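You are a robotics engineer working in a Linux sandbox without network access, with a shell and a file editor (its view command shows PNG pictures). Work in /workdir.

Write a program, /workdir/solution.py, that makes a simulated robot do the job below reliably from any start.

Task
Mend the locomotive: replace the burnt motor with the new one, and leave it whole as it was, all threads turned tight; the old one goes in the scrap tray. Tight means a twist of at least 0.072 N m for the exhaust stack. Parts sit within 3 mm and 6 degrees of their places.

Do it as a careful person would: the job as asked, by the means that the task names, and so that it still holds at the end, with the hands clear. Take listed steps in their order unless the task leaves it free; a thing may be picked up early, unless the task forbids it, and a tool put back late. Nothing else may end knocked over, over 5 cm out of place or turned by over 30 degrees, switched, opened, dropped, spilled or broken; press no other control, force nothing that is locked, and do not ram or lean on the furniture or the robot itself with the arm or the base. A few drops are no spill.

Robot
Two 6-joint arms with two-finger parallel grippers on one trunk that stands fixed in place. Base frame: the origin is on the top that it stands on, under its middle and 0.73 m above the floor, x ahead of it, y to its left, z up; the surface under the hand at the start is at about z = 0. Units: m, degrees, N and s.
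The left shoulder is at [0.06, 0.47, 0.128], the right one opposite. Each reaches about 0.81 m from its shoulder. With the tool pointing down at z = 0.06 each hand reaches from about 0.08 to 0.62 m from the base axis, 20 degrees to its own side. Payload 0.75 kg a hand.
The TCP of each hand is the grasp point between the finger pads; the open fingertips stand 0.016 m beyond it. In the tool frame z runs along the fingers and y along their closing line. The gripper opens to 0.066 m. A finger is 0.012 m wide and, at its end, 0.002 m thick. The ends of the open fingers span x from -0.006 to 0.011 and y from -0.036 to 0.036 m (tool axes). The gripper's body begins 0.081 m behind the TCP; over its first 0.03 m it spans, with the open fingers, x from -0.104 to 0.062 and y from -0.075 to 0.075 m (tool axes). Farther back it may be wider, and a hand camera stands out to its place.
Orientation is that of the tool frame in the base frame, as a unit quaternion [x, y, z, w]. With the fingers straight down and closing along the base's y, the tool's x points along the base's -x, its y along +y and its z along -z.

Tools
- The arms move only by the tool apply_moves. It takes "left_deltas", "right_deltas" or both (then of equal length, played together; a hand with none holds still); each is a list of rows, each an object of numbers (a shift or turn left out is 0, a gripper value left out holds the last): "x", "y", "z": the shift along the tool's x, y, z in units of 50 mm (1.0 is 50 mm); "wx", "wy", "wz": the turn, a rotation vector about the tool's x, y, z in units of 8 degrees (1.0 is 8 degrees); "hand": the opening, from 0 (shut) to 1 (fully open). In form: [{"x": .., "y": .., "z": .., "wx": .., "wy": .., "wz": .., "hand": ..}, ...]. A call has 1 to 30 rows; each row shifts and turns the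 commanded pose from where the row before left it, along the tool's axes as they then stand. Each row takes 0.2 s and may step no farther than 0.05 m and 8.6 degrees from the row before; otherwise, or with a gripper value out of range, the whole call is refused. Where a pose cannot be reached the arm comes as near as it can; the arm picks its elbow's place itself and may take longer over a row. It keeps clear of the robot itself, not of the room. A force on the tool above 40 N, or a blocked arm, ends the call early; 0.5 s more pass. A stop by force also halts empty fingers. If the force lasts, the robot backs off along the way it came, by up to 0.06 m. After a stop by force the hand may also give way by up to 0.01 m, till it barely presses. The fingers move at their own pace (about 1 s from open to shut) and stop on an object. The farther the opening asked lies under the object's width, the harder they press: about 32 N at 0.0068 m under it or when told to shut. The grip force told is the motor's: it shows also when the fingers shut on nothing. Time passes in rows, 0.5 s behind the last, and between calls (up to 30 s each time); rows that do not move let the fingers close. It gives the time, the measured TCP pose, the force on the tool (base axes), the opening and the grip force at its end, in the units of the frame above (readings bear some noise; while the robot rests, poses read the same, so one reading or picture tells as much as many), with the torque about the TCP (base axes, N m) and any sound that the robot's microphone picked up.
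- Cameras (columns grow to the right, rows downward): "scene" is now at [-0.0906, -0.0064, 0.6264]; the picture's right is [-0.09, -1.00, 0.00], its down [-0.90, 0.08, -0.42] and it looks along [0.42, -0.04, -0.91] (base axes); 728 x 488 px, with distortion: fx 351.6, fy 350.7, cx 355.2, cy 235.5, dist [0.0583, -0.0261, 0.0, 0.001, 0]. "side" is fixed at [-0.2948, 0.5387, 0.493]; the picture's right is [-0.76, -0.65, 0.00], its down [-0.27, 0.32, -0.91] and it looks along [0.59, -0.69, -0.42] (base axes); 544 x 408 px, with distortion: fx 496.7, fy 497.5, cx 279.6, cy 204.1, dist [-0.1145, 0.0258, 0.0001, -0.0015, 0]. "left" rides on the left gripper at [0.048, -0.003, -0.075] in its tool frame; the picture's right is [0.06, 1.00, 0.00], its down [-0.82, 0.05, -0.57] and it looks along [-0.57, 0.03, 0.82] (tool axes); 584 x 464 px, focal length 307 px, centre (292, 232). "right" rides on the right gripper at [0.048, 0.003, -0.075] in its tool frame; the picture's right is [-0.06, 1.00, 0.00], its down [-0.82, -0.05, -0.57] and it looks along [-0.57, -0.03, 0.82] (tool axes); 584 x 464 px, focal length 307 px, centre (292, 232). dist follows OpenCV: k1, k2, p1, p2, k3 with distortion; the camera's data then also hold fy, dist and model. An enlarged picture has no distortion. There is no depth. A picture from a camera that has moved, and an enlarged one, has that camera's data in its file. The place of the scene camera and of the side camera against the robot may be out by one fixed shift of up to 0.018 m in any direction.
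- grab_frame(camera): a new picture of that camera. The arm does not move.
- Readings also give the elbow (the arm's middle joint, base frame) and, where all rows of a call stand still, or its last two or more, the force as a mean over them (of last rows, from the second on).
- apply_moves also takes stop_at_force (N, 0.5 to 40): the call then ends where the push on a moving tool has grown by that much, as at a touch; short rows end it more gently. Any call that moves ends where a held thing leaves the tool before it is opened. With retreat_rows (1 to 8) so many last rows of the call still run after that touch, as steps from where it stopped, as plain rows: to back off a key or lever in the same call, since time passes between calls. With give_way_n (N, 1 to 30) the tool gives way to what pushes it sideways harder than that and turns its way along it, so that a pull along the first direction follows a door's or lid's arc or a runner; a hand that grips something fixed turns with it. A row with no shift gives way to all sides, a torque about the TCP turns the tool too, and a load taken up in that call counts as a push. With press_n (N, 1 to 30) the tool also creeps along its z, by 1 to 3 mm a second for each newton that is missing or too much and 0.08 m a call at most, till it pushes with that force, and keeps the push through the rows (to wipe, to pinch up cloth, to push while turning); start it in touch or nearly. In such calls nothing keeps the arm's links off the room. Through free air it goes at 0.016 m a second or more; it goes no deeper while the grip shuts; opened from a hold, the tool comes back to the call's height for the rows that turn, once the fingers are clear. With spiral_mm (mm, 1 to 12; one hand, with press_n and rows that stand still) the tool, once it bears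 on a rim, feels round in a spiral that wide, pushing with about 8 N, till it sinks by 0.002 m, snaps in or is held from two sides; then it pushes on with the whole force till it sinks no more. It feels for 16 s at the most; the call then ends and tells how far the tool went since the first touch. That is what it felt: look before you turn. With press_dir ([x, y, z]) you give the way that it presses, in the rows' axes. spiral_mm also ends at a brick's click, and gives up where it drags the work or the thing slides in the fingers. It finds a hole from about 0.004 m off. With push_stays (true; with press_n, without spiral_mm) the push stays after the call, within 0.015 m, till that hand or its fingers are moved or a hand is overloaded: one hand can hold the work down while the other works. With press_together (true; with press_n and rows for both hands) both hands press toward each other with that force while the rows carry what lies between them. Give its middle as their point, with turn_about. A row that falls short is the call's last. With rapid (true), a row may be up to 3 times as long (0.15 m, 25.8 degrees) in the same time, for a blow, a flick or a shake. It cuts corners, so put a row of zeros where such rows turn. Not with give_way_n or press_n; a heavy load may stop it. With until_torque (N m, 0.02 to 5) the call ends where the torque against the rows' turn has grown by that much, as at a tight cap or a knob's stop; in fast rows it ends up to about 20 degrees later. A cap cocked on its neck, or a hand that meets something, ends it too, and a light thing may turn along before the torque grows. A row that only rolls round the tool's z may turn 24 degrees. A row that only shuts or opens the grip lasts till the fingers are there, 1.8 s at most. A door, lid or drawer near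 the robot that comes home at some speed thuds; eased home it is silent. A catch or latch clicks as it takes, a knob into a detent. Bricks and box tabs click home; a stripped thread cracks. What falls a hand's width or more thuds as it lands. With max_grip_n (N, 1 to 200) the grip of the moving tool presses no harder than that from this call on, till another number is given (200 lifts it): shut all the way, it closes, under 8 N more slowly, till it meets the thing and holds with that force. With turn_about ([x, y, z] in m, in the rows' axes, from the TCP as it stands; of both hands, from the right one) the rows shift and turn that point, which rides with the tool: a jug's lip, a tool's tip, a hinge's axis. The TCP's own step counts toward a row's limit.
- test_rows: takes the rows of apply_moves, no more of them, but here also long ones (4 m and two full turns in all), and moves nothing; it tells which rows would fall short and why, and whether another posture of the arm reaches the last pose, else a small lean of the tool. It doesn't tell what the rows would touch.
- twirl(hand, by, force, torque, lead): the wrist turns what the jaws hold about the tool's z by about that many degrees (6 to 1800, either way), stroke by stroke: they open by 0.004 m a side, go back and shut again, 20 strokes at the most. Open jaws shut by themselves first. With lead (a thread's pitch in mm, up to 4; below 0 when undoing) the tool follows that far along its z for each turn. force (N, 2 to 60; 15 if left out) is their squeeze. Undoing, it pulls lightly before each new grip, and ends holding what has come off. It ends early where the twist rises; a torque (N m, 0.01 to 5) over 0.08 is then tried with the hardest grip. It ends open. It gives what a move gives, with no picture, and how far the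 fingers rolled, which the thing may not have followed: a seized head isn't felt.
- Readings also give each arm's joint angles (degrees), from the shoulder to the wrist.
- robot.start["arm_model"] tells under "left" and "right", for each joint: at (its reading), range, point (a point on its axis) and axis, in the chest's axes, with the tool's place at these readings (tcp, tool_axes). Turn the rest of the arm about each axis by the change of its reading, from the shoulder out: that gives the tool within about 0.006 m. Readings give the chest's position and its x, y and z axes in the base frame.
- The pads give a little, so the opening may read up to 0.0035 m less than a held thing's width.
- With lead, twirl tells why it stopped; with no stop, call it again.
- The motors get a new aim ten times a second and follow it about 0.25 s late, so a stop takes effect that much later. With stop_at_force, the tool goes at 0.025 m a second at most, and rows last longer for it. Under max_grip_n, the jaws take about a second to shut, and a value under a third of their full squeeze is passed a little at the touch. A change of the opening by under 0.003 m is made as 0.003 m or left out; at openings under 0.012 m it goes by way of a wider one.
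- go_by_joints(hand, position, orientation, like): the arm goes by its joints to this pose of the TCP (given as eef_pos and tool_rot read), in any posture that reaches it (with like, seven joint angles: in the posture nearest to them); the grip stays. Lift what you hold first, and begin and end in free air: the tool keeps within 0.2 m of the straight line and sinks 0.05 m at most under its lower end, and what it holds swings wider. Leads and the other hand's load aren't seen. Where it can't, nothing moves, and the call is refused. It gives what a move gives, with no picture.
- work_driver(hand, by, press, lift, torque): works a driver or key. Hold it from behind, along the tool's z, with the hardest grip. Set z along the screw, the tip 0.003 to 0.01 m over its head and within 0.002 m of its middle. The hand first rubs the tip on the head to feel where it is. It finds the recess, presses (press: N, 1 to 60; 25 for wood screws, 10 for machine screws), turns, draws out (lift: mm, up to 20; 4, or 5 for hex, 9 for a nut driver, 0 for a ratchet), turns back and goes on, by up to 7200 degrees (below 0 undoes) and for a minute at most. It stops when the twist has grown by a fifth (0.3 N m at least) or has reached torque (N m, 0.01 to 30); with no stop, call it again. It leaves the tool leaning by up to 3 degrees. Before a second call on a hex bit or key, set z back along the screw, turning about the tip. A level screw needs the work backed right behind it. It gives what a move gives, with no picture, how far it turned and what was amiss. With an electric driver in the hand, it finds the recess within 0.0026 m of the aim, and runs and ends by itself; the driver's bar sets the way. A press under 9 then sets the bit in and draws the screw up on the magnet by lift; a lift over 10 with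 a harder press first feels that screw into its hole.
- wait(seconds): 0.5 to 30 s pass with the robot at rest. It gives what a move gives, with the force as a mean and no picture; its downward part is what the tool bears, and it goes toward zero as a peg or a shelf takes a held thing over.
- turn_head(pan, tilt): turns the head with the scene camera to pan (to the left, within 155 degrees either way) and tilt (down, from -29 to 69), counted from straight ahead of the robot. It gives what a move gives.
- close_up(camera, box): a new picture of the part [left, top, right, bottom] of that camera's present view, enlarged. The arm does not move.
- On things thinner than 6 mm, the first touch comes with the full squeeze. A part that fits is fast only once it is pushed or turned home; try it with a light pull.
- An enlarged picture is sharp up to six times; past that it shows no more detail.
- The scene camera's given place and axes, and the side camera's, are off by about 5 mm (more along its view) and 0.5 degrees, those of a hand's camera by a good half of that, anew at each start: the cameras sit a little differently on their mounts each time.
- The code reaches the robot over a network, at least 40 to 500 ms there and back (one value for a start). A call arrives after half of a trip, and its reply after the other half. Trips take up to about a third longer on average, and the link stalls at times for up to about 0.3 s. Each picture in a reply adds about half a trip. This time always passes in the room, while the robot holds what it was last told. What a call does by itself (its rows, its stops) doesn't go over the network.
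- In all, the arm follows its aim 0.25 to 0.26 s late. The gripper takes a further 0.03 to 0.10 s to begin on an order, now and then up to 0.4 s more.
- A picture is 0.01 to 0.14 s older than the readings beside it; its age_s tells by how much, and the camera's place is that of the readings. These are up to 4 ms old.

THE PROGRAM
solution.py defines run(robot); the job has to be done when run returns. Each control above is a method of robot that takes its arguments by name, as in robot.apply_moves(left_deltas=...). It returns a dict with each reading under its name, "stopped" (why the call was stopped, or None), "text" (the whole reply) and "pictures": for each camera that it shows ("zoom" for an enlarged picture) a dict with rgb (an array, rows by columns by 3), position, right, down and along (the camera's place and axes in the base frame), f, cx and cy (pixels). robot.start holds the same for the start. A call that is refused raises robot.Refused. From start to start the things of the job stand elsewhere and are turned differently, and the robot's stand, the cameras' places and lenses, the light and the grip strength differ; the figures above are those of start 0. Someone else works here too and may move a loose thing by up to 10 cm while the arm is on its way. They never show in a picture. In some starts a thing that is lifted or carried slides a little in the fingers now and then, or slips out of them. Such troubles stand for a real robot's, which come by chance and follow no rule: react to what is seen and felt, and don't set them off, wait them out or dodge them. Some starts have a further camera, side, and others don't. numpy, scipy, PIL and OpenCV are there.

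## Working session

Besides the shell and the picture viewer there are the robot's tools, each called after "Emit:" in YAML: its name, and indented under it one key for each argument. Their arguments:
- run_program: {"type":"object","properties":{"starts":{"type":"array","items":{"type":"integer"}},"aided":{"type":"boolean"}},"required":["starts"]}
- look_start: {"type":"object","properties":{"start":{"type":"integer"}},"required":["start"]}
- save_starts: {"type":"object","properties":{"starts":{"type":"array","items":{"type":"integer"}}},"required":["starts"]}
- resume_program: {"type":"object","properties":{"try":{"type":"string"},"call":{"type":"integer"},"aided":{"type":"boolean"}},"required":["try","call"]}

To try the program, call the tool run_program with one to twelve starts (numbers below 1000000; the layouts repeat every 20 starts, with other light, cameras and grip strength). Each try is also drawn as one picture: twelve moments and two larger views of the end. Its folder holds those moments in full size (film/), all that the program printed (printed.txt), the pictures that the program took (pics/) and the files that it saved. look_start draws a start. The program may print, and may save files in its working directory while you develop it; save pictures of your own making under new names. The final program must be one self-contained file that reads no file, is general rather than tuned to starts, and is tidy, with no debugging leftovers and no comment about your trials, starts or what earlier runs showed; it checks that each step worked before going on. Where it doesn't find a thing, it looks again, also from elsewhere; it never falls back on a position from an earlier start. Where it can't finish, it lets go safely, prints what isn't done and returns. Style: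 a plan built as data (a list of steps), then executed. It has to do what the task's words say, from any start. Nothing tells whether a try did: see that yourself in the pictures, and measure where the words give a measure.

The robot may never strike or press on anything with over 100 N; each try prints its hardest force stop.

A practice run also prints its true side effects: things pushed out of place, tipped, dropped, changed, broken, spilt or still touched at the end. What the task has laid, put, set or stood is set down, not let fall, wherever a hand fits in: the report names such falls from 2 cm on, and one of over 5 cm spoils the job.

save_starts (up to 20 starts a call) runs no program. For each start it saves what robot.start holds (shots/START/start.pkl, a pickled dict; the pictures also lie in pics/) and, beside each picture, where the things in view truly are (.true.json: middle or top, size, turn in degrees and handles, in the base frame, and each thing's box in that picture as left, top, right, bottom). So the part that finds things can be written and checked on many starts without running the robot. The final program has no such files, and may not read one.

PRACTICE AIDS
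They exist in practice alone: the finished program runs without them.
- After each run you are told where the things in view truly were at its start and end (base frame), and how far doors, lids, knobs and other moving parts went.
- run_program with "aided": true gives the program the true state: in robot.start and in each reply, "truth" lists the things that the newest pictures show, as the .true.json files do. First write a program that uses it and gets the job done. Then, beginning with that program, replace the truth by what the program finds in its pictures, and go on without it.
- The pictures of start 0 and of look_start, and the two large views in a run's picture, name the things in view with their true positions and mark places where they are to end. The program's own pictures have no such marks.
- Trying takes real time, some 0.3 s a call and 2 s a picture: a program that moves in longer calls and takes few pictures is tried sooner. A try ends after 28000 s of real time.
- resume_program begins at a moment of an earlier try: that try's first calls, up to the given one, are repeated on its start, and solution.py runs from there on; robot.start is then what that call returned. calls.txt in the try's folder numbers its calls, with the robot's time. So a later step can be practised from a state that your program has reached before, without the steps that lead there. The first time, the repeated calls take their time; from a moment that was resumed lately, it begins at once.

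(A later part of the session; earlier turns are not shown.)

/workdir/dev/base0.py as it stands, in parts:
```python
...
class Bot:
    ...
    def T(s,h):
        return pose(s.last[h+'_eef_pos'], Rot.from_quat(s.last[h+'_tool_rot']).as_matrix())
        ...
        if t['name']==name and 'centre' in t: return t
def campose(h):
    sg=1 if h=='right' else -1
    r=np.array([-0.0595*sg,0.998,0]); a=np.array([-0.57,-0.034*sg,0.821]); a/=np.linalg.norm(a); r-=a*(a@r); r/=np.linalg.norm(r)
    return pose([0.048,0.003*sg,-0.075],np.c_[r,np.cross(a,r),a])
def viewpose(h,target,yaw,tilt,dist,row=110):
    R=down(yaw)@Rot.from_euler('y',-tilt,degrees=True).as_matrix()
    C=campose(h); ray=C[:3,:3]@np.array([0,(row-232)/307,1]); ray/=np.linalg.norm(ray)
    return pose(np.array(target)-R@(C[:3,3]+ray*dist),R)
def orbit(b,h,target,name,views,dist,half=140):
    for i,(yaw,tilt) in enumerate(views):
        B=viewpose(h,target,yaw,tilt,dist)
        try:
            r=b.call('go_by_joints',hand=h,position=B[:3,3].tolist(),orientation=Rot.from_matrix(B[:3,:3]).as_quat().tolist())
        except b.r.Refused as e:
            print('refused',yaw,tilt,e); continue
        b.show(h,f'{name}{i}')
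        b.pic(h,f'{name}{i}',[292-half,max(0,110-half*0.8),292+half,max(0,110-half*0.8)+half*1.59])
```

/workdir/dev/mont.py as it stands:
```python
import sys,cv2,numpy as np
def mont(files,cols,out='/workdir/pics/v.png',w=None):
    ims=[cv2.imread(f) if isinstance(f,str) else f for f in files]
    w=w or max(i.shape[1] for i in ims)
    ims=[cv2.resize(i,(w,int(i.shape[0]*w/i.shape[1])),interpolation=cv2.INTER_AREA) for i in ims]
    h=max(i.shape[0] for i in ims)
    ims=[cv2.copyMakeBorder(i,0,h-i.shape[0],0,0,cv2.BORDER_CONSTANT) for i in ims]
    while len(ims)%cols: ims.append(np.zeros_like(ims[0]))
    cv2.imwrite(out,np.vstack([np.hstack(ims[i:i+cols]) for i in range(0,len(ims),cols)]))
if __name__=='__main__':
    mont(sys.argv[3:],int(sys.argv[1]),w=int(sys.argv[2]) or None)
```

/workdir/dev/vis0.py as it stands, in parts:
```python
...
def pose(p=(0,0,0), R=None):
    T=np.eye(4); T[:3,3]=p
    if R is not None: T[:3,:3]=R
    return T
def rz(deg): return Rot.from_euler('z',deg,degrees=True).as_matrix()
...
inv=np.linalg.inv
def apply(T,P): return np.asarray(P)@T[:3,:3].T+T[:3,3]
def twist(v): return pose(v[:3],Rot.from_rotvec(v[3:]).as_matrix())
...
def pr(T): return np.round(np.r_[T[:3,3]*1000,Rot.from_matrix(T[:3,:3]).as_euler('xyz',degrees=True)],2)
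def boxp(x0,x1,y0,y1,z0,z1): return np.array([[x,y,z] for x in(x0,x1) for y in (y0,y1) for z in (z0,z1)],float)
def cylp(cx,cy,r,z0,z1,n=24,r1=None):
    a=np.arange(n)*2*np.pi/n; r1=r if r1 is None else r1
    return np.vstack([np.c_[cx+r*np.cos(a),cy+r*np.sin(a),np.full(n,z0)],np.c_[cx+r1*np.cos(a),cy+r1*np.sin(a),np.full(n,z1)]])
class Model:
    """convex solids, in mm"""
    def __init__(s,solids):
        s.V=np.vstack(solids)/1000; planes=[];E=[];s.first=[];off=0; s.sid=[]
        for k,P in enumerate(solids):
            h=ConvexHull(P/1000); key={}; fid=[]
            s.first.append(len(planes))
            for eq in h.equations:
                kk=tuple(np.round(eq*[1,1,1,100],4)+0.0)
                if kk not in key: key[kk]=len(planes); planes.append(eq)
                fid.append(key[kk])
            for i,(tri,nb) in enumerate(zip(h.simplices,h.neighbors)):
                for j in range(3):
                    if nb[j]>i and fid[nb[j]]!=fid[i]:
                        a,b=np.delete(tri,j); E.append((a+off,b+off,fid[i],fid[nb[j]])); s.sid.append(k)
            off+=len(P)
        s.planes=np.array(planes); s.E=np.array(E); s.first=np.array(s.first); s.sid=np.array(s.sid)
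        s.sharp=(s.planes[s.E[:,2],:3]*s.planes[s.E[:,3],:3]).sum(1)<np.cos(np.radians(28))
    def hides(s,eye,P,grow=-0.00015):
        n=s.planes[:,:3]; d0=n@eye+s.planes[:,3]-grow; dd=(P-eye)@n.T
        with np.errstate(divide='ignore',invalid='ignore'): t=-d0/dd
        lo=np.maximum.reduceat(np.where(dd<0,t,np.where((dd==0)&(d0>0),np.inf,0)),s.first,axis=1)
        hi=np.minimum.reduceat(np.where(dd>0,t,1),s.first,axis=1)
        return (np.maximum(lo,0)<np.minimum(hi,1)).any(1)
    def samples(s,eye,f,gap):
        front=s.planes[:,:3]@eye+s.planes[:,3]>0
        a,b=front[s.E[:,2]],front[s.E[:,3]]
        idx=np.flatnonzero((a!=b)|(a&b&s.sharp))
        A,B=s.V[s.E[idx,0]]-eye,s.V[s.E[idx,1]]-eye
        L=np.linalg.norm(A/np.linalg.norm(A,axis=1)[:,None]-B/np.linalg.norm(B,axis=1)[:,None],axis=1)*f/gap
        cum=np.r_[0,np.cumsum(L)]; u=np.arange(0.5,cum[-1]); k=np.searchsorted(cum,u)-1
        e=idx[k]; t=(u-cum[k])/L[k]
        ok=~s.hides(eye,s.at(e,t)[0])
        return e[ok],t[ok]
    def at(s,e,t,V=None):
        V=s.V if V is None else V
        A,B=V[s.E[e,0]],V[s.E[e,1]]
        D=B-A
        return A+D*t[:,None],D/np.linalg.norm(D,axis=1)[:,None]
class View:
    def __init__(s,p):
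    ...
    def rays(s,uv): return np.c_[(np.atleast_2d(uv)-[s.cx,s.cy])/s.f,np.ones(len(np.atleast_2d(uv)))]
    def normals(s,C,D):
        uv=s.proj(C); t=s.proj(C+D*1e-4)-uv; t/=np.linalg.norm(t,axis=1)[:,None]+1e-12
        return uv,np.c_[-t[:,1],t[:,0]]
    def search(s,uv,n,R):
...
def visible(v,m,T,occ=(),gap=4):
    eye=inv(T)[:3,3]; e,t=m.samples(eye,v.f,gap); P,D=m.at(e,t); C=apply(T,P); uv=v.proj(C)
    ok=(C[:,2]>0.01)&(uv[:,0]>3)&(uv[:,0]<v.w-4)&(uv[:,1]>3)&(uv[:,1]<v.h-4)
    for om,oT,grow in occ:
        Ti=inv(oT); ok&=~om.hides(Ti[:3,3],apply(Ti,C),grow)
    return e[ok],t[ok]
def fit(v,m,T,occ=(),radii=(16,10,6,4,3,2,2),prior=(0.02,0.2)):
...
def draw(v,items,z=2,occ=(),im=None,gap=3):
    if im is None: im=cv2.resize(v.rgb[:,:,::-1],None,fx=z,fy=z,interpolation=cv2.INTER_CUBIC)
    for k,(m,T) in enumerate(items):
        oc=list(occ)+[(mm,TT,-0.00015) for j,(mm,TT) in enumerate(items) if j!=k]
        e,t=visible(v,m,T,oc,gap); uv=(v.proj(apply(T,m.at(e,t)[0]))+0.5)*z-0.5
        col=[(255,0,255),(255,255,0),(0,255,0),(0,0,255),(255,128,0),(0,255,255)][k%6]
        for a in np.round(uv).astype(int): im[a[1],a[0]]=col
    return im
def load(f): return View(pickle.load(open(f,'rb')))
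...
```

Emit:
run_program:
  starts: [12]
  aided: true

```text
start 12: the program ran to its end; ended at 29 s after 43 calls; force stops 0; side effects: none; picture: runs/004_start12/film.png
truly, at the start (base frame, m): diesel locomotive middle [0.234, -0.039, 0.056], turned -114.0 degrees; new motor middle [0.306, 0.227, 0.017], turned -90.0 degrees; engine bonnet middle [0.223, -0.063, 0.065], turned -114.0 degrees; exhaust stack middle [0.206, -0.101, 0.11], turned -114.0 degrees; scrap tray top [0.294, -0.304, 0.004], turned -112.0 degrees; scrap tray middle [0.294, -0.304, 0.013], turned -112.0 degrees; motor rest middle [0.306, 0.22, 0.005], turned -90.0 degrees; locomotive leaflet middle [0.624, -0.107, 0.133], turned -88.0 degrees
truly, at the end (base frame, m): diesel locomotive middle [0.234, -0.039, 0.056], turned -114.0 degrees; new motor middle [0.306, 0.227, 0.017], turned -90.0 degrees; engine bonnet middle [0.223, -0.063, 0.065], turned -114.0 degrees; exhaust stack middle [0.206, -0.101, 0.11], turned -114.0 degrees; scrap tray top [0.294, -0.304, 0.004], turned -112.0 degrees; motor rest middle [0.306, 0.22, 0.005], turned -90.0 degrees; scrap tray middle [0.294, -0.304, 0.013], turned -112.0 degrees
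0 J [36.4, -11.4, 0.0, 91.3, 0.0, 100.4, 36.3] None
 t 2.6 p [ 296.2 -295.6  287.1] rv [ 0.12  0.23 -0.23] F [-2.0, -0.3, -1.7] Tq [-0.01, -0.06, 0.0] w 0.05 0.0 J [36.4, -11.4, 0.0, 91.2, 0.0, 100.5, 36.3] None
 t 4.4 p [ 296.3 -295.6  287.2] rv [ 0.12  0.23 -0.23] F [-1.6, -2.3, -2.0] Tq [0.0, -0.04, -0.01] w 0.036 0.0 J [36.4, -11.3, 0.0, 91.2, 0.0, 100.5, 36.3] None
 t 6.1 p [ 296.3 -295.6  287.2] rv [ 0.12  0.23 -0.23] F [1.7, -0.1, 0.7] Tq [-0.03, -0.07, -0.03] w 0.0201 0.1 J [36.4, -11.3, 0.0, 91.2, 0.0, 100.5, 36.3] None
 t 7.9 p [ 296.3 -295.6  287.1] rv [ 0.12  0.23 -0.23] F [-1.2, -1.4, -1.1] Tq [-0.02, -0.02, -0.01] w 0.008 0.1 J [36.4, -11.3, 0.0, 91.2, 0.0, 100.5, 36.3] None
o0 t 11.9 p [225.  -64.7 291.6] rv [69.38  0.28 -0.61] F [-5.0, -10.9, -8.7] Tq [0.22, -0.14, -0.02] w 0.066 0.1 J [67.8, 19.8, 0.0, 50.5, 0.0, 110.4, -1.6] None
o1 t 13.5 p [240.8 -64.3 291.1] rv [109.79   0.43  -0.82] F [-5.7, -12.1, -8.9] Tq [0.25, -0.1, -0.03] w 0.066 0.0 J [66.0, 21.9, 0.0, 47.3, 0.1, 111.8, -43.9] None
o2 t 15.2 p [258.1 -48.6 291.1] rv [159.5    0.37  -0.75] F [-6.6, -14.9, -10.1] Tq [0.26, -0.13, -0.05] w 0.066 0.0 J [64.8, 29.1, 0.0, 35.4, 0.0, 116.4, -94.8] None
refused 160 30 it found no way there; nothing moved
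refused 200 10 it found no way there; nothing moved
o5 t 17.8 p [ 317.5 -179.4  222.3] rv [115.26  18.56  29.67] F [8.8, 5.4, 2.2] Tq [-0.15, 0.14, 0.17] w 0.066 0.1 J [31.5, 3.7, 0.0, 93.4, 34.6, 85.7, -92.2] None
o6 t 20.0 p [ 178.4 -190.8  228.6] rv [ 73.02 -10.82  31.76] F [3.7, 6.1, 2.9] Tq [-0.24, 0.15, 0.03] w 0.066 0.1 J [65.3, -31.5, 0.0, 125.2, 3.3, 53.1, -5.9] None
o7 t 22.6 p [209.1 -46.8 291.7] rv [20.17  0.37 -0.53] F [-4.0, -12.8, -9.1] Tq [0.27, -0.08, -0.01] w 0.066 0.1 J [70.5, 22.9, 0.0, 45.5, 0.2, 112.2, 50.4] None
o8 t 24.7 p [ 79.1 -90.8 223.6] rv [ 23.62 -32.83  10.95] F [-1.5, 9.1, 2.7] Tq [-0.24, 0.0, -0.14] w 0.066 0.2 J [104.4, 0.3, 0.0, 97.2, -34.6, 82.7, 88.6] None
o9 t 27.0 p [208.1 -27.3 291.3] rv [-19.7   -0.11  -0.72] F [-4.5, -14.0, -9.8] Tq [0.22, -0.12, 0.0] w 0.066 0.1 J [71.6, 29.4, 0.0, 34.7, -0.3, 116.6, 91.2] None
o10 t 28.6 p [114.4   7.3 256.3] rv [-21.57 -22.92  -9.78] F [1.1, -16.4, -7.4] Tq [0.21, 0.03, 0.17] w 0.066 0.0 J [92.6, 37.1, 0.0, 32.2, -25.8, 119.0, 101.1] None
refused -70 0 it found no way there; nothing moved
right hand would fall short: row 1, 2 (row 1: joint 5 at its end (1 is at the shoulder); short by 0.32 m and 0.0 degrees; no clear posture reaches the last pose from here)
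```

```bash
cd /workdir/runs/004_start12; python3 ../../dev/mont.py 3 0 o0.png o1.png o2.png o5.png o6.png o8.png o10.png fl66.png fr66.png
```

```text
(no output)
```

View /workdir/pics/v.png

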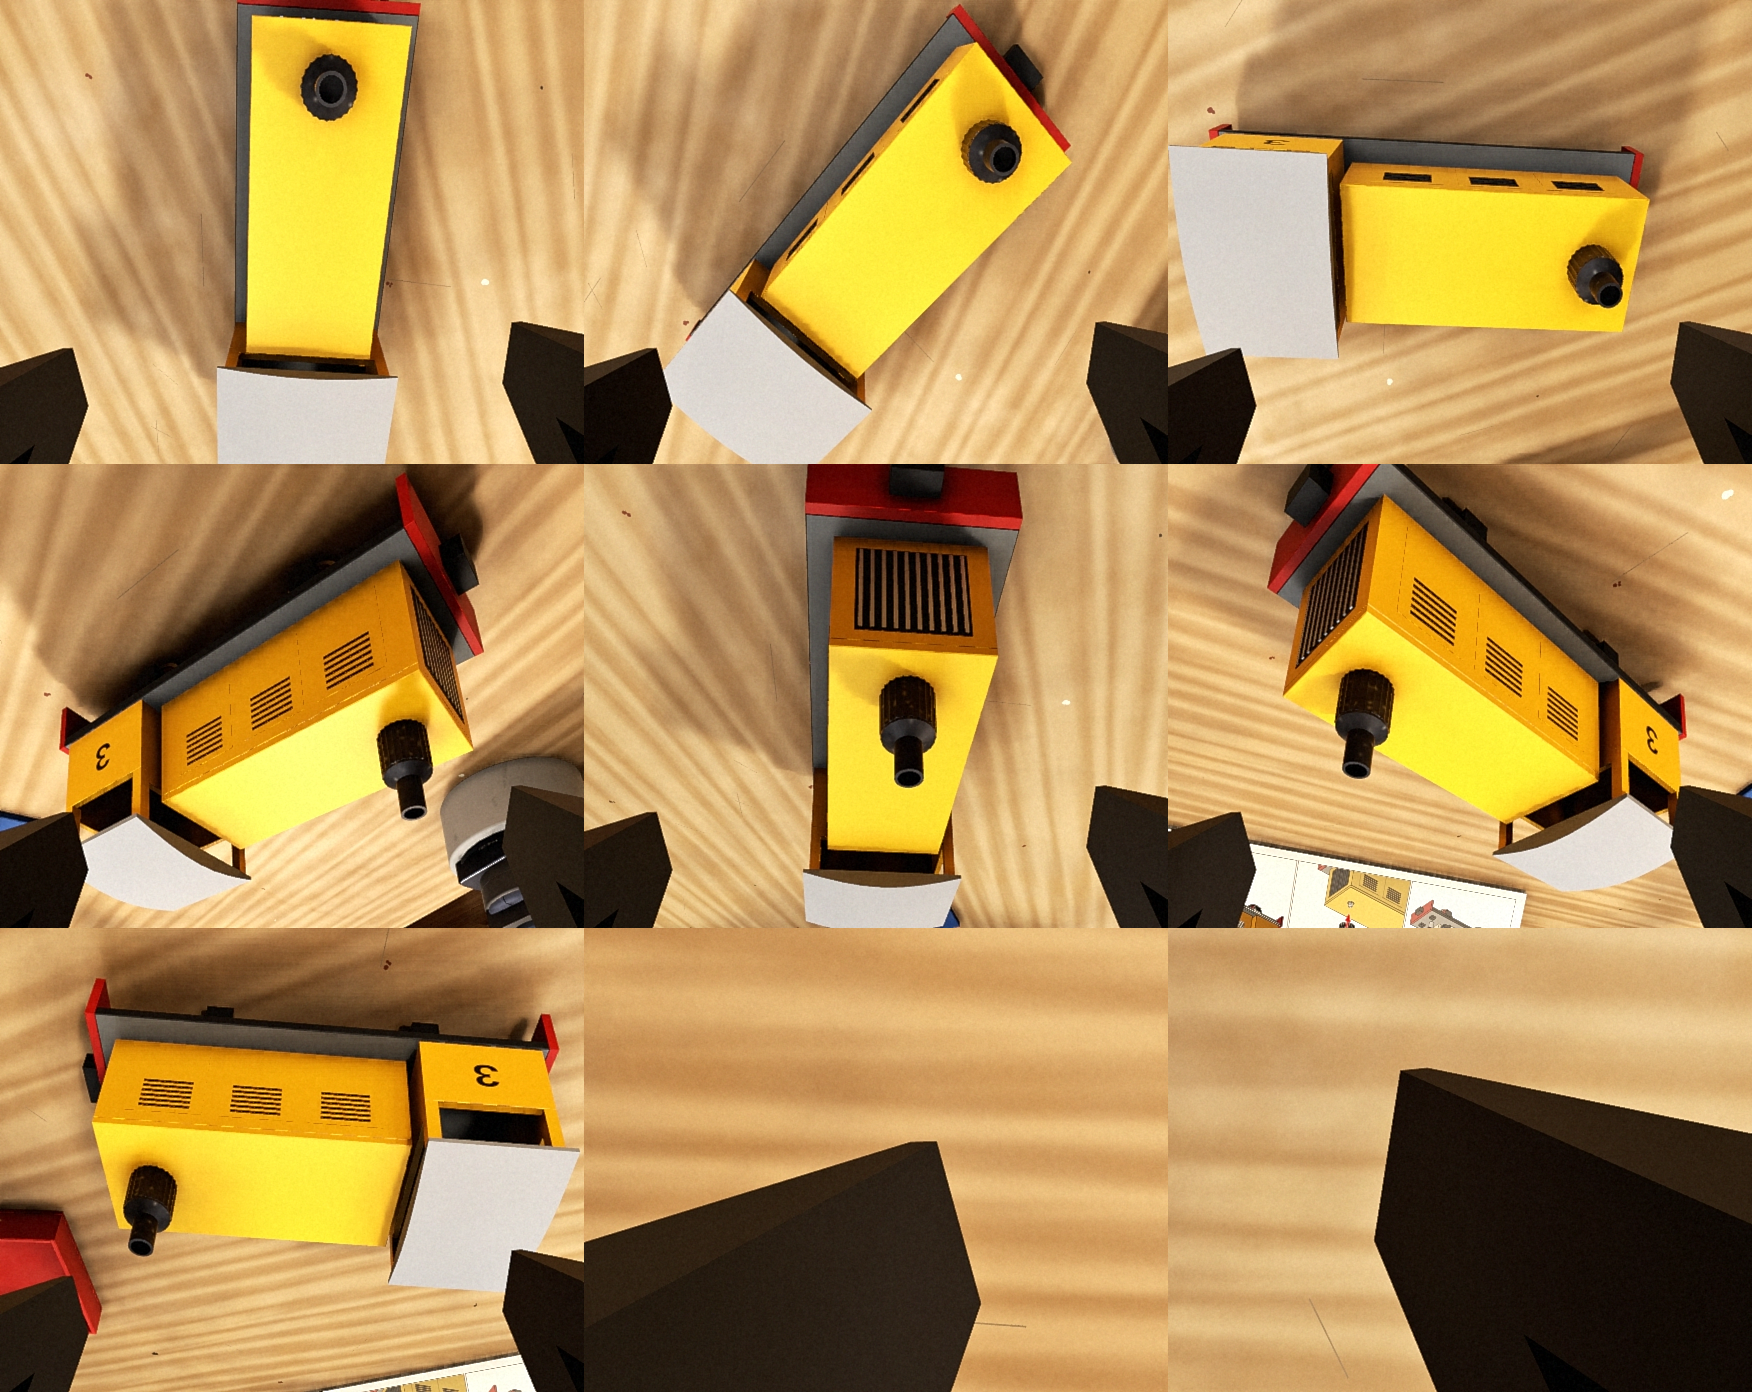

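```bash
cd /workdir/dev; cat > t3.py <<'E'
from vis0 import *
from mont import mont
def corners(v,eps=2.0,thr=70):
    m=(v.img.max(2)<thr).astype(np.uint8)
    cs,_=cv2.findContours(m,cv2.RETR_CCOMP,cv2.CHAIN_APPROX_NONE)
    return [cv2.approxPolyDP(c,eps,True)[:,0] for c in cs if cv2.contourArea(c)>500]
for w in (66,50,36,20,8):
    for n in ('fl','fr'):
        v=load(f'../runs/004_start12/{n}{w}.pkl')
        for c in corners(v,2.5,100):
            c=c[(c[:,0]>2)&(c[:,0]<581)&(c[:,1]>2)&(c[:,1]<461)]
            print(w,n,np.round(v.rays(c)[:,:2]*307+[291.5,231.5],2).tolist())
for w in (66,50,36,20,8):
    v=load(f'../runs/004_start12/f{w}.pkl')
    print(w,[c.tolist() for c in corners(v,2.5,90)])
ims=[]
for s in (0,1,5,9,13,15):
    d=pickle.load(open(f'../shots/{s}/start.pkl','rb'))
    ims.append(d['pictures']['right']['rgb'][:,:,::-1])
g=lambda f: (255*(cv2.imread(f)/255.)**0.5).astype(np.uint8)
mont([g(f'../runs/004_start12/f{w}.png') for w in (66,50,36)]+ims[:3],3)
E
python3 t3.py
```

```text
66 fl [[186.33, 166.48], [181.33, 166.66], [193.74, 193.55]]
66 fr [[396.84, 154.41], [392.53, 183.72], [401.5, 153.72]]
50 fl [[211.24, 165.1], [206.93, 165.1], [217.45, 192.52]]
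50 fr [[370.9, 155.62], [367.79, 184.76], [375.72, 155.28]]
50 fr [[332.79, 140.45]]
36 fl [[233.29, 163.9], [228.81, 163.9], [238.29, 191.66]]
36 fr [[348.16, 157.0], [346.43, 186.14], [352.64, 156.48]]
36 fr [[321.6, 131.31], [332.29, 140.79]]
20 fl [[258.55, 162.52], [253.9, 162.52], [262.17, 190.28]]
20 fr [[322.38, 158.38], [322.03, 187.34], [327.72, 158.21]]
20 fr [[322.03, 130.97], [322.21, 131.83], [330.48, 139.59], [332.55, 140.79]]
8 fl [[277.59, 161.31], [272.41, 161.66], [280.17, 190.28]]
8 fl [[303.28, 159.41], [303.79, 188.21], [307.59, 159.07]]
8 fr [[277.48, 161.31], [272.83, 161.48], [280.07, 187.86]]
8 fr [[303.0, 159.59], [303.86, 188.72], [307.66, 159.07]]
8 fr [[321.28, 131.48], [332.31, 140.97]]
66 [[[321, 397], [310, 410], [310, 417], [344, 431], [355, 418], [355, 411], [335, 402], [331, 408], [329, 400]], [[283, 258], [277, 267], [280, 272], [272, 276], [280, 279], [274, 283], [282, 289], [267, 293], [274, 300], [260, 303], [272, 308], [263, 310], [278, 314], [245, 315], [258, 319], [245, 323], [264, 327], [237, 328], [239, 332], [220, 335], [219, 343], [236, 349], [244, 347], [282, 353]], [[186, 168], [0, 224], [0, 316], [39, 310], [122, 249], [97, 280], [91, 278], [94, 285], [44, 349], [5, 423], [0, 423], [0, 463], [102, 462], [193, 195]], [[398, 155], [395, 188], [510, 463], [583, 463], [583, 364], [529, 295], [474, 239], [478, 238], [555, 290], [583, 291], [583, 192]], [[353, 42], [358, 49], [358, 60], [340, 115], [321, 133], [333, 139], [374, 49]], [[498, 1], [505, 7], [534, 17], [540, 30], [562, 35], [565, 49], [583, 52], [583, 25], [548, 0]], [[242, 0], [233, 0], [223, 58], [217, 72], [220, 79], [218, 88], [222, 85]]]
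50 [[[282, 316], [261, 317], [277, 321], [255, 322], [267, 325], [269, 329], [247, 329], [246, 333], [227, 334], [218, 341], [233, 346], [282, 351]], [[210, 166], [0, 236], [0, 322], [86, 309], [142, 262], [80, 347], [48, 412], [0, 370], [0, 463], [140, 462], [216, 195]], [[372, 157], [369, 185], [405, 285], [403, 288], [467, 460], [465, 463], [583, 463], [583, 357], [553, 388], [528, 339], [464, 266], [466, 264], [498, 291], [583, 298], [583, 205]], [[360, 43], [358, 65], [346, 104], [333, 125], [323, 131], [330, 139], [374, 51]], [[501, 0], [508, 7], [527, 10], [541, 19], [543, 30], [564, 35], [568, 48], [583, 51], [583, 25], [548, 0]]]
36 [[[282, 316], [265, 317], [280, 321], [260, 322], [280, 326], [280, 329], [254, 330], [256, 334], [229, 334], [219, 341], [281, 350]], [[232, 165], [37, 236], [0, 236], [0, 463], [174, 462], [237, 194]], [[143, 295], [110, 348], [86, 397], [47, 353], [44, 344], [48, 331], [64, 318], [132, 307]], [[349, 158], [348, 188], [375, 276], [375, 298], [378, 295], [382, 301], [430, 462], [583, 463], [583, 315], [575, 315], [569, 276], [583, 275], [583, 207], [548, 211]], [[460, 294], [472, 295], [479, 304], [485, 297], [515, 300], [531, 314], [534, 333], [529, 340], [521, 336], [525, 347], [509, 370], [483, 328], [458, 297]], [[360, 43], [361, 53], [345, 107], [334, 125], [324, 131], [325, 136], [331, 139], [374, 51]], [[502, 0], [507, 6], [532, 13], [545, 22], [541, 26], [547, 31], [565, 35], [571, 43], [569, 47], [583, 51], [583, 25], [548, 0]]]
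20 [[[257, 164], [86, 232], [0, 232], [0, 463], [213, 463], [235, 344], [282, 347], [282, 330], [262, 330], [263, 335], [237, 333], [261, 192]], [[166, 309], [133, 371], [117, 345], [124, 322], [131, 316]], [[324, 160], [323, 188], [388, 463], [583, 463], [583, 314], [481, 313], [475, 286], [477, 283], [583, 275], [583, 203], [492, 212]], [[359, 44], [362, 52], [346, 106], [335, 126], [324, 131], [331, 139], [374, 51]], [[503, 0], [511, 7], [528, 10], [545, 22], [545, 29], [564, 34], [570, 42], [577, 44], [570, 47], [583, 50], [583, 25], [547, 0]]]
8 [[[276, 163], [123, 230], [42, 229], [24, 232], [0, 243], [0, 463], [243, 463], [259, 347], [282, 347], [282, 330], [263, 329], [264, 324], [282, 326], [282, 321], [263, 320], [266, 317], [264, 307], [279, 192]], [[304, 161], [305, 190], [345, 401], [343, 406], [334, 402], [331, 408], [329, 400], [321, 397], [310, 410], [310, 417], [320, 405], [344, 413], [357, 463], [583, 463], [583, 314], [499, 313], [466, 309], [461, 305], [460, 309], [448, 302], [437, 300], [435, 303], [432, 295], [451, 287], [461, 289], [471, 284], [583, 275], [583, 222], [563, 211], [543, 206], [453, 213]], [[360, 43], [360, 58], [346, 105], [335, 125], [323, 132], [330, 139], [374, 51]], [[502, 0], [508, 7], [532, 13], [544, 22], [542, 25], [546, 31], [565, 35], [569, 39], [569, 48], [583, 51], [583, 25], [548, 0]]]
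```

View /workdir/pics/v.png

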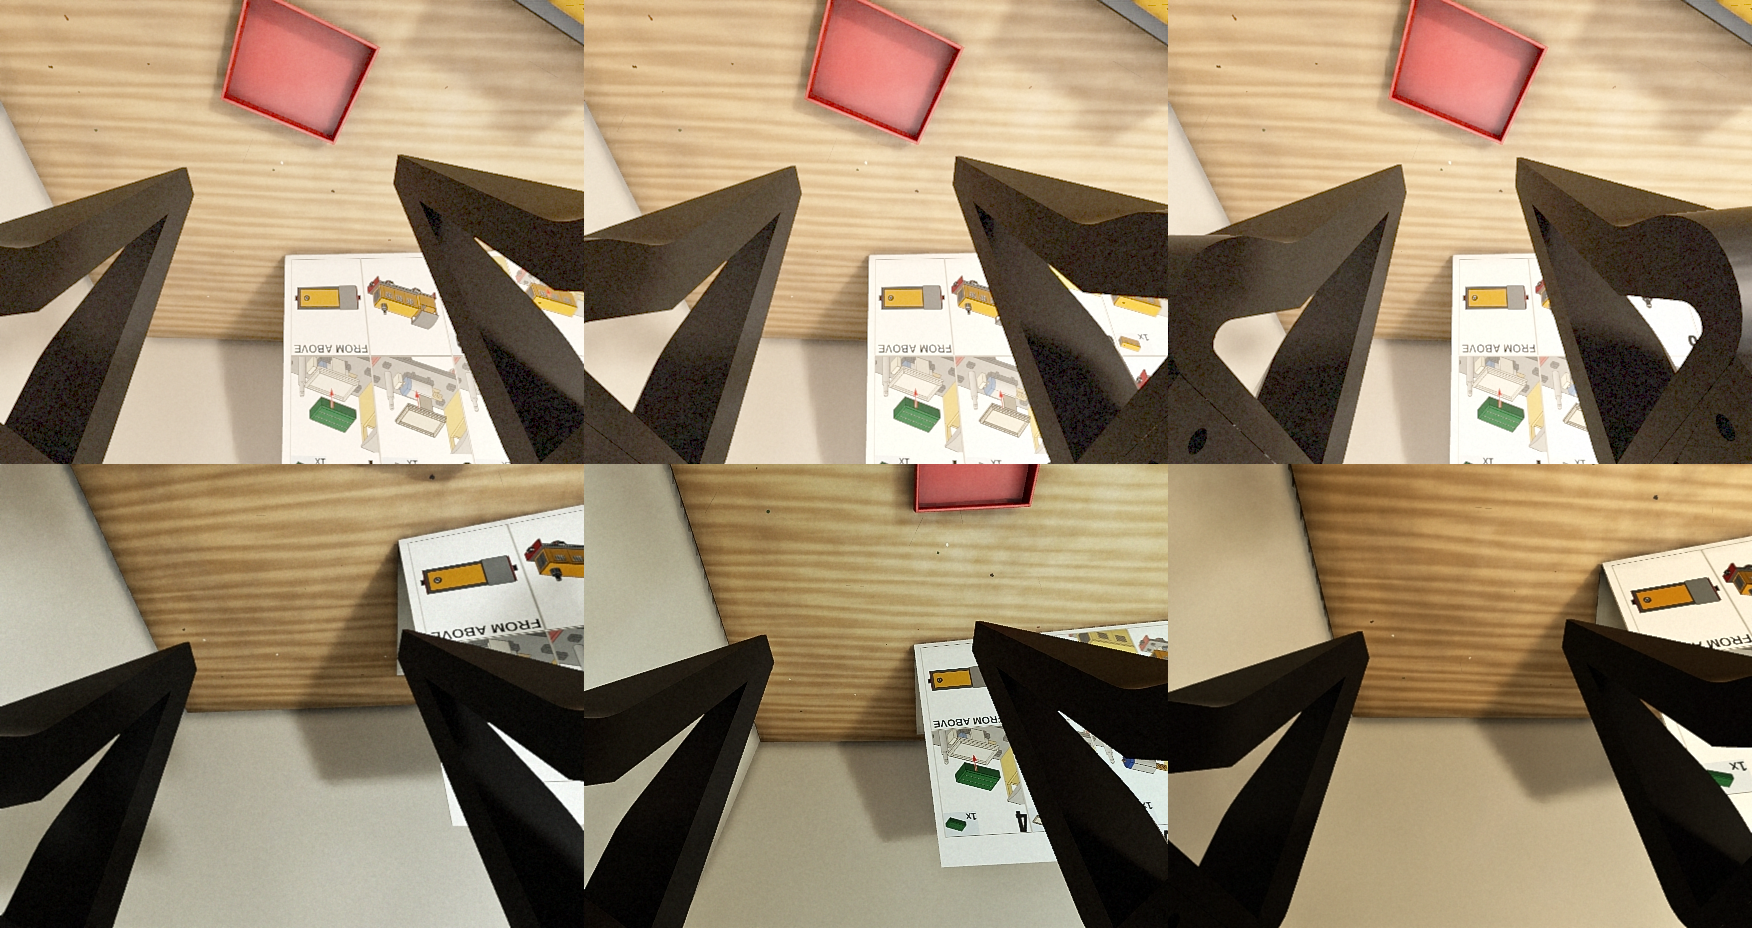

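```bash
cd /workdir/dev; python3 - <<'E'
s=open('vis0.py').read()
s=s.replace("def __init__(s,solids):\n        s.V=np.vstack(solids)/1000; planes=[]","def __init__(s,solids,lines=(),mute=()):\n        s.V=np.vstack(list(solids)+list(lines))/1000; planes=[]")
s=s.replace("                    if nb[j]>i and fid[nb[j]]!=fid[i]:","                    if nb[j]>i and fid[nb[j]]!=fid[i] and k not in mute:")
s=s.replace("""        s.planes=np.array(planes); s.E""","""        for P in lines:
            E+=[(off+i,off+i+1,-1,-1) for i in range(len(P)-1)]; off+=len(P); s.sid+=[-1]*(len(P)-1)
        s.planes=np.array(planes).reshape(-1,4); s.E""")
s=s.replace("        s.sharp=(s.planes[s.E[:,2],:3]*s.planes[s.E[:,3],:3]).sum(1)<np.cos(np.radians(28))","        N=np.vstack([s.planes[:,:3],[0,0,0]]); s.sharp=(N[s.E[:,2]]*N[s.E[:,3]]).sum(1)<np.cos(np.radians(28))")
s=s.replace("front=s.planes[:,:3]@eye+s.planes[:,3]>0\n","front=np.r_[s.planes[:,:3]@eye+s.planes[:,3]>0,True]\n")
s=s.replace("        n=s.planes[:,:3]; d0","        if not len(s.first): return np.zeros(len(P),bool)\n        n=s.planes[:,:3]; d0")
s+='''
def campose(h):
    sg=1 if h=='right' else -1
    return pose([0.0475,0.0029*sg,-0.0753],Rot.from_euler('xyz',[-35.08,0,90+3.44*sg],degrees=True).as_matrix())
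def bundle(geom,par,free,views,radii,verbose=True,sig=3.0):
    """views: dicts v,T,occ, key(optional, shares the pose), args ; geom(par,*args)->(solids,lines,mute)"""
    par=dict(par); keys=[]; par0=dict(par)
    for i,o in enumerate(views):
        o.setdefault('key',i); o.setdefault('args',())
        if o['key'] not in keys: keys.append(o['key'])
    nf=len(free); N=nf+6*len(keys)
    flat=lambda g: np.vstack(list(g[0])+list(g[1]))/1000
    for R in radii:
        H=np.zeros((N,N)); b=np.zeros(N); cache={}; st=[]
        for o in views:
            a=o['args']
            if a not in cache:
                m=Model(*geom(par,*a)); cache[a]=(m,[(flat(geom({**par,k:par[k]+0.01},*a))-m.V)/0.01 for k in free])
            m,dV=cache[a]; v,T=o['v'],o['T']; o['m']=m
            e,t=visible(v,m,T,o.get('occ',()),3); P,D=m.at(e,t); C=apply(T,P)
            uv,n=v.normals(C,D@T[:3,:3].T); d,w=v.search(uv,n,R); r=-d
            g=np.c_[n*v.f/C[:,2:],-(n*C[:,:2]).sum(1)*v.f/C[:,2]**2]@T[:3,:3]
            J=np.zeros((len(e),N)); k=nf+6*keys.index(o['key']); J[:,k:k+6]=np.c_[g,np.cross(P,g)]
            for j in range(nf): J[:,j]=((dV[j][m.E[e,0]]*(1-t[:,None])+dV[j][m.E[e,1]]*t[:,None])*g).sum(1)
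            st.append((J,r,w)); good=(w>0.3)&(abs(r)<1); o['q']=(round(good.mean(),2),round(float(np.sqrt(np.mean(r[good]**2))),2))
        J,r,w=[np.concatenate(x) for x in zip(*st)]; x=np.zeros(N)
        pri=np.r_[np.full(nf,1/sig**2),np.concatenate([np.repeat(1/np.array(next(o for o in views if o['key']==k).get('prior',(0.01,0.1)))**2,3) for k in keys])]
        for it in range(6):
            rr=r+J@x; sg=max(0.6,R*0.4*0.85**it); W=w/(1+(rr/sg)**2)**2/(sg*sg*4)
            H=J.T@(J*W[:,None])+np.diag(pri); x=-np.linalg.solve(H,J.T@(W*r))
        for j,k in enumerate(free): par[k]+=x[j]
        for o in views:
            k=nf+6*keys.index(o['key']); o['T']=o['T']@twist(x[k:k+6])
    sd=np.sqrt(np.diag(inv(H)))
    if verbose:
        print(', '.join(f'{k}={par[k]:.2f}({sd[j]:.2f})' for j,k in enumerate(free))); print([tuple(map(float,o['q'])) for o in views])
    return par
'''
open('vis0.py','w').write(s)
E
cat > t4.py <<'E'
from vis0 import *
from mont import mont
C=campose('right')
v=load('../runs/004_start12/f66.pkl')
def tri(obs,sg):
    A=[];b=[]
    for w,uv in obs:
        d=C[:3,:3]@v.rays(uv)[0]; d/=np.linalg.norm(d); M=np.eye(3)-np.outer(d,d); A.append(M); b.append(M@(C[:3,3]*1000-[0,sg*w/2,0]))
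    return np.linalg.lstsq(np.vstack(A),np.concatenate(b),rcond=None)[0]
print('A',tri([(66,(186.33,166.48)),(36,(233.29,163.9)),(8,(277.59,161.31))],-1),tri([(66,(396.84,154.41)),(36,(348.16,157)),(8,(303.28,159.41))],1))
print('B',tri([(66,(193.74,193.55)),(36,(238.29,191.66)),(20,(262.17,190.28))],-1),tri([(66,(392.53,183.72)),(36,(346.43,186.14)),(8,(303.8,188.4))],1))
print('O',tri([(66,(181.33,166.66)),(36,(228.81,163.9)),(8,(272.6,161.5))],-1),tri([(66,(401.5,153.72)),(36,(352.64,156.48)),(8,(307.6,159.07))],1))
def line(obs,sg,z):
    A=[];b=[]
    for w,a,c in obs:
        n=C[:3,:3]@np.cross(v.rays(a)[0],v.rays(c)[0]); n/=np.linalg.norm(n)
        A.append(n[:2]); b.append(n@(C[:3,3]*1000-[0,sg*w/2,z]))
    return np.r_[np.linalg.lstsq(np.array(A),np.array(b),rcond=None)[0],z]
print('in',line([(66,(193.74,193.55),(102,462)),(36,(238.29,191.66),(174,462)),(20,(262.17,190.28),(213,463))],-1,-40))
print('out',line([(66,(181.33,166.66),(0,223.5)),(36,(228.8,163.9),(37,235.5)),(20,(253.9,162.5),(86,231.5))],-1,-15))
# carriage bend
print('bend',tri([(50,(86,309)),(36,(132,307)),(20,(166,309))],-1),tri([(66,(39,310)),(50,(86,309)),(36,(132,307))],-1))
print('hole tip',tri([(66,(122,249)),(50,(142,262))],-1))
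E
python3 t4.py
```

```text
A [10.5258  0.3076 16.0982] [10.5321  0.3698 16.2973]
B [ 0.8275  0.3416 15.9847] [ 0.7467  0.1577 15.7621]
O [10.6092 -1.196  16.0166] [10.696   1.7169 16.1007]
in [-20.2451  -5.8786 -40.    ]
out [ 16.7025 -14.5755 -15.    ]
bend [  5.7942 -11.787  -37.5965] [ 11.9525  -6.252  -42.8744]
hole tip [  2.1536  -9.7911 -17.4297]
```

```bash
cd /workdir/dev; cat > t5.py <<'E'
from vis0 import *
from mont import mont
def fgeom(p,w):
    L=[]
    for sg in (1,-1):
        P=np.array([[p['ox'],p['oy'],-15],[p['ax'],p['ty'],p['z']],[p['ax'],p['y'],p['z']],[p['bx'],p['y'],p['z']],[p['ix'],p['iy'],-40]])
        P[:,1]=sg*(P[:,1]+w/2); L.append(P)
    return [],L,()
p=dict(ox=16.7,oy=14.6,ax=10.55,ty=1.45,y=0,z=16,bx=0.8,ix=-20.2,iy=5.9)
Ci=inv(campose('right'))
vs=[dict(v=load(f'../runs/004_start12/{n}{w}.pkl'),T=Ci.copy(),key=0,args=(w,),prior=(0.001,0.02)) for w in (66,50,36,20) for n in ('f','fl','fr')]
p=bundle(fgeom,p,['ox','oy','ty','y','bx','ix','iy'],vs,[6,5,4,3,2,2,2])
print(pr(inv(vs[0]['T'])),pr(campose('right')))
m=Model(*fgeom(p,66)); D={'left':[],'right':[]}
for s in range(20):
    d=pickle.load(open(f'../shots/{s}/start.pkl','rb'))
    for h in D:
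        v=View(d['pictures'][h]); T,g,r=fit(v,m,inv(campose(h)),radii=(30,24,16,10,6,4,3,2,2),prior=(0.003,0.006))
        e=pr(inv(T))-pr(campose(h)); print(s,h,round(g,2),round(r,2),e); D[h].append(e)
for h in D: print(h,np.median(D[h],0),np.mean(D[h],0),np.std(D[h],0))
E
python3 t5.py
```

```text
ox=16.23(0.16), oy=15.95(0.17), ty=1.72(0.05), y=-0.13(0.01), bx=0.55(0.02), ix=-20.06(0.42), iy=5.61(0.10)
[(0.98, 0.25), (0.97, 0.41), (0.9, 0.33), (1.0, 0.23), (0.91, 0.38), (0.89, 0.28), (1.0, 0.27), (0.76, 0.37), (0.87, 0.25), (1.0, 0.29), (0.57, 0.36), (0.85, 0.25)]
[ 46.92   2.88 -75.43 -34.81  -0.13  93.52] [ 47.5    2.9  -75.3  -35.08   0.    93.44]
0 left 0.59 0.25 [-0.13 -0.82 -0.31 -0.01  0.13  0.07]
0 right 1.0 0.19 [ 1.95 -1.09  3.01  0.17 -0.1   0.07]
1 left 0.97 0.23 [-0.41 -1.03  1.89  0.06  0.13  0.13]
1 right 1.0 0.22 [ 0.44  1.63  0.24  0.13 -0.04  0.29]
2 left 0.98 0.24 [-2.23  1.12  2.48  0.12  0.12  0.13]
2 right 0.56 0.24 [-1.43  0.11 -0.87  0.06 -0.25 -0.1 ]
3 left 1.0 0.23 [ 1.44 -0.13  3.03  0.18  0.16 -0.06]
3 right 1.0 0.22 [ 1.3  -2.17  0.82  0.16 -0.09  0.13]
4 left 0.95 0.25 [ 3.53  0.18 -0.68  0.1   0.14 -0.02]
4 right 1.0 0.23 [ 0.84 -2.18 -0.96  0.11 -0.03  0.05]
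5 left 1.0 0.21 [-2.17  1.4   6.64  0.03  0.07 -0.13]
5 right 1.0 0.13 [ 1.28 -1.16 -2.88 -0.02 -0.19  0.08]
6 left 0.99 0.2 [ 0.91 -3.21 -0.55  0.03  0.02 -0.06]
6 right 0.99 0.27 [ 0.84 -2.08 -0.64  0.35 -0.18 -0.05]
7 left 0.99 0.27 [ 0.04  3.51  2.24  0.1   0.26 -0.1 ]
7 right 1.0 0.23 [ 3.02  1.07 -3.42  0.12 -0.29  0.04]
8 left 1.0 0.21 [ 1.88  1.11 -0.45  0.1   0.16 -0.04]
8 right 0.61 0.3 [-0.08 -2.29  0.79  0.14 -0.1  -0.03]
9 left 0.36 0.3 [ 0.25  0.85  0.18 -0.03  0.11  0.04]
9 right 1.0 0.21 [-1.09  1.24  1.4   0.05 -0.22  0.09]
10 left 0.98 0.32 [ 2.08  0.62 -1.21  0.13  0.35 -0.03]
10 right 1.0 0.25 [ 3.11 -0.79 -1.59  0.15  0.09  0.23]
11 left 0.47 0.29 [ 0.15 -0.87  0.85  0.1   0.08  0.05]
11 right 1.0 0.22 [ 3.07 -0.03 -1.71  0.06 -0.2   0.18]
12 left 1.0 0.21 [ 0.57 -3.17  3.05  0.03  0.16  0.03]
12 right 0.98 0.18 [-0.34 -0.03  0.28  0.06 -0.14  0.03]
13 left 0.66 0.29 [-0.6  -0.7   0.54  0.09  0.02  0.02]
13 right 0.99 0.26 [ 1.66 -2.02  3.08  0.29  0.06 -0.15]
14 left 0.5 0.25 [-1.61 -0.84  2.73  0.12  0.03  0.02]
14 right 1.0 0.24 [ 2.16 -0.5   2.76  0.16  0.01  0.07]
15 left 0.98 0.24 [-0.16  0.08  3.19  0.14  0.14 -0.02]
15 right 0.64 0.25 [-0.95  0.25  2.97 -0.14  0.   -0.08]
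16 left 0.53 0.2 [-0.22  0.98 -0.7   0.06 -0.01 -0.01]
16 right 1.0 0.2 [ 2.82 -1.45 -2.85  0.08 -0.13  0.05]
17 left 0.99 0.28 [-1.02  1.05  2.79  0.16  0.17 -0.08]
17 right 1.0 0.25 [-0.66 -0.29 -1.18 -0.01 -0.1   0.24]
18 left 0.55 0.23 [-0.86  1.94  1.25  0.11 -0.03 -0.02]
18 right 1.0 0.29 [ 2.12 -0.13  4.1   0.19 -0.1   0.24]
19 left 0.99 0.21 [-1.31  1.17 -1.34  0.07  0.02 -0.13]
19 right 0.58 0.24 [-0.42  2.1   0.24  0.04  0.01  0.  ]
left [-0.145  0.4    1.05   0.1    0.125 -0.02 ] [ 0.0065  0.162   1.281   0.0845  0.1115 -0.0105] [1.4146 1.5595 1.9663 0.0531 0.0897 0.0719]
right [ 1.06  -0.395  0.24   0.115 -0.1    0.06 ] [ 0.982  -0.4905  0.1795  0.1075 -0.0995  0.069 ] [1.4561 1.2988 2.1406 0.1045 0.1011 0.1184]
numpy/_core/fromnumeric.py:3860: RuntimeWarning: Mean of empty slice.
  return _methods._mean(a, axis=axis, dtype=dtype,
numpy/_core/_methods.py:144: RuntimeWarning: invalid value encountered in scalar divide
  ret = ret.dtype.type(ret / rcount)
```

```bash
cd /workdir/dev; cat > geo.py <<'E'
from vis0 import *
def fingers(w):
    S=[]
    for sg in (1,-1):
        for P in ([[11.5,-0.5,16.7],[0,-0.5,16.7],[11.5,2.5,16.7],[0,2.5,16.7],[17.5,17,-15],[-24,5,-48],[-24,30,-48],[17,5,-20],[-12,17,-15]],
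                  [[17.5,5,-15],[17.5,17,-15],[28,3,-50],[28,45,-50],[0,3,-70],[0,45,-70],[-20,5,-45],[30,3,-62],[30,45,-62]]):
            P=np.array(P,float); P[:,1]=sg*(P[:,1]+w/2); S.append(P)
    return Model(S)
def focc(v,h='right'):
    return [(fingers(v.p['state'][h+'_gripper_width']*1000),inv(campose(h)),0.0015)]
P0=dict(dx=96,dy=38,dz0=34,bx=100,by=38,bz0=16,bz1=38.5,ky=8,kz0=20,kz1=28,cx0=-92,cx1=-40,cy=37,wz=75,rx0=-94,rx1=-38,ry=40,rz0=102,rz1=104,rz2=111,pw=5,
        b0=-36,b1=88,bw=28,bz=92,sx=68,sr=10,sz1=110,sz2=114,sr2=5.5,sz3=128)
def chassis(p):
    S=[boxp(-p['dx'],p['dx'],-p['dy'],p['dy'],p['dz0'],38)]
    for sg in (1,-1):
        S.append(boxp(sg*p['dx'],sg*p['bx'],-p['by'],p['by'],p['bz0'],p['bz1']))
        S.append(boxp(sg*p['bx'],sg*108,-p['ky'],p['ky'],p['kz0'],p['kz1']))
    S.append(boxp(p['cx0'],p['cx1'],-p['cy'],p['cy'],38,p['wz']))
    for x,sx in ((p['cx0'],1),(p['cx1'],-1)):
        for sg in (1,-1): S.append(boxp(x,x+sx*p['pw'],sg*p['cy'],sg*(p['cy']-p['pw']),p['wz'],p['rz0']))
    u=np.linspace(-1,1,9); prof=[(p['ry']*a,p['rz1']+(p['rz2']-p['rz1'])*(1-a*a)) for a in u]+[(p['ry'],p['rz0']),(-p['ry'],p['rz0'])]
    S.append(np.array([[x,y,z] for x in (p['rx0'],p['rx1']) for y,z in prof]))
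    return S
def stack(p,x=None,z=0):
    x=p['sx'] if x is None else x
    return [cylp(x,0,p['sr'],92+z,p['sz1']+z),cylp(x,0,p['sr'],p['sz1']+z,p['sz2']+z,r1=p['sr2']),cylp(x,0,p['sr2'],p['sz2']+z,p['sz3']+z)]
def closed(p):
    return chassis(p)+[boxp(p['b0'],p['b1'],-p['bw'],p['bw'],38,p['bz'])]+stack(p),[],()
E
cat > t6.py <<'E'
from geo import *
from mont import mont
TL=pose([0.234,-0.039,0],rz(-114)); p=P0; m=Model(*closed(p))
vs=[]
for f in ['../runs/004_start12/o%d.pkl'%i for i in (0,1,2,5,6,7,8,9,10)]+['../runs/003_start12/a0.pkl']:
    v=load(f); occ=focc(v); best=None
    rng=np.random.default_rng(0)
    for k in range(25):
        T0=inv(v.T)@TL@twist(np.r_[rng.normal(0,0.009,3),0,0,rng.normal(0,0.03)])
        T,g,r=fit(v,m,T0,occ,radii=(30,20,12,8,4,2),prior=(0.02,0.05))
        if best is None or g>best[1]: best=(T,g)
    vs.append(dict(v=v,T=best[0],occ=occ)); print(f,best[1],pr(v.T@best[0]))
p=bundle(closed,p,[k for k in p if k not in('b0','b1','bw','bz','sz3')],vs,[8,8,6,6,5,4,4,3,3,2,2,2])
pickle.dump((p,vs),open('ext.pkl','wb'))
m=Model(*closed(p))
mont([draw(vs[i]['v'],[(m,vs[i]['T'])],1.5,vs[i]['occ'],gap=2) for i in (2,3,6,8)],2)
for o in vs: print(pr(o['v'].T@o['T']))
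E
time python3 t6.py 2>&1 | grep -v -i warn
```

```text
../runs/004_start12/o0.pkl 0.7266081871345029 [ 230.02  -26.36    2.5    -0.75    1.4  -117.09]
../runs/004_start12/o1.pkl 0.6033229491173416 [ 230.71  -28.12    6.4    -1.48    0.49 -116.89]
../runs/004_start12/o2.pkl 0.5370177267987487 [ 232.79  -27.66    0.9    -0.36    1.82 -116.97]
../runs/004_start12/o5.pkl 0.6261510128913443 [ 241.68  -30.24    1.83   -0.68    0.41 -118.18]
../runs/004_start12/o6.pkl 0.5044136191677175 [ 223.52  -43.03   17.91   -2.33    0.3  -116.96]
../runs/004_start12/o7.pkl 0.8286985539488321 [ 226.96  -24.22    2.57   -1.01    1.81 -117.14]
../runs/004_start12/o8.pkl 0.7008547008547008 [ 218.49  -26.31   -3.47   -2.65    2.5  -115.56]
../runs/004_start12/o9.pkl 0.7354497354497355 [ 226.81  -22.11    0.44   -1.08    2.48 -117.01]
../runs/004_start12/o10.pkl 0.7478510028653295 [ 225.15  -22.52   -3.72   -1.25    2.91 -115.97]
../runs/003_start12/a0.pkl 0.8733552631578947 [ 231.75  -28.91    3.27   -0.74    2.14 -117.39]
dx=95.25(0.04), dy=37.96(0.03), dz0=33.28(0.07), bx=99.09(0.04), by=37.95(0.06), bz0=12.13(0.20), bz1=37.89(0.12), ky=8.91(0.10), kz0=19.76(0.27), kz1=30.72(0.17), cx0=-92.01(0.10), cx1=-39.96(0.05), cy=37.06(0.03), wz=76.67(0.12), rx0=-95.13(0.09), rx1=-38.85(0.05), ry=40.03(0.03), rz0=102.26(0.08), rz1=104.19(0.07), rz2=110.87(0.11), pw=5.16(0.06), sx=67.99(0.04), sr=9.60(0.02), sz1=111.15(0.07), sz2=114.30(0.11), sr2=5.00(0.03)
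[(0.97, 0.26), (0.64, 0.4), (0.58, 0.36), (0.92, 0.33), (0.44, 0.43), (0.96, 0.25), (0.94, 0.3), (0.83, 0.3), (0.9, 0.32), (0.94, 0.31)]
[ 230.23  -25.72    2.06   -0.81    1.9  -117.1 ]
[ 229.94  -29.47    3.83   -1.42   -0.57 -116.83]
[ 233.01  -27.04    0.85   -0.41    2.16 -117.06]
[ 241.72  -30.59    1.83   -0.6     0.26 -118.09]
[ 223.76  -42.65   16.73   -2.4     0.07 -117.03]
[ 226.8   -24.45    1.5    -1.1     1.92 -117.12]
[ 217.91  -27.2    -3.28   -2.65    2.05 -115.85]
[ 226.64  -22.57    0.38   -1.04    2.   -117.06]
[ 225.21  -22.84   -3.75   -1.16    2.68 -116.06]
[ 231.27  -29.68    3.05   -0.8     1.92 -117.4 ]
real	0m24.046s
user	0m45.306s
sys	0m0.642s
```

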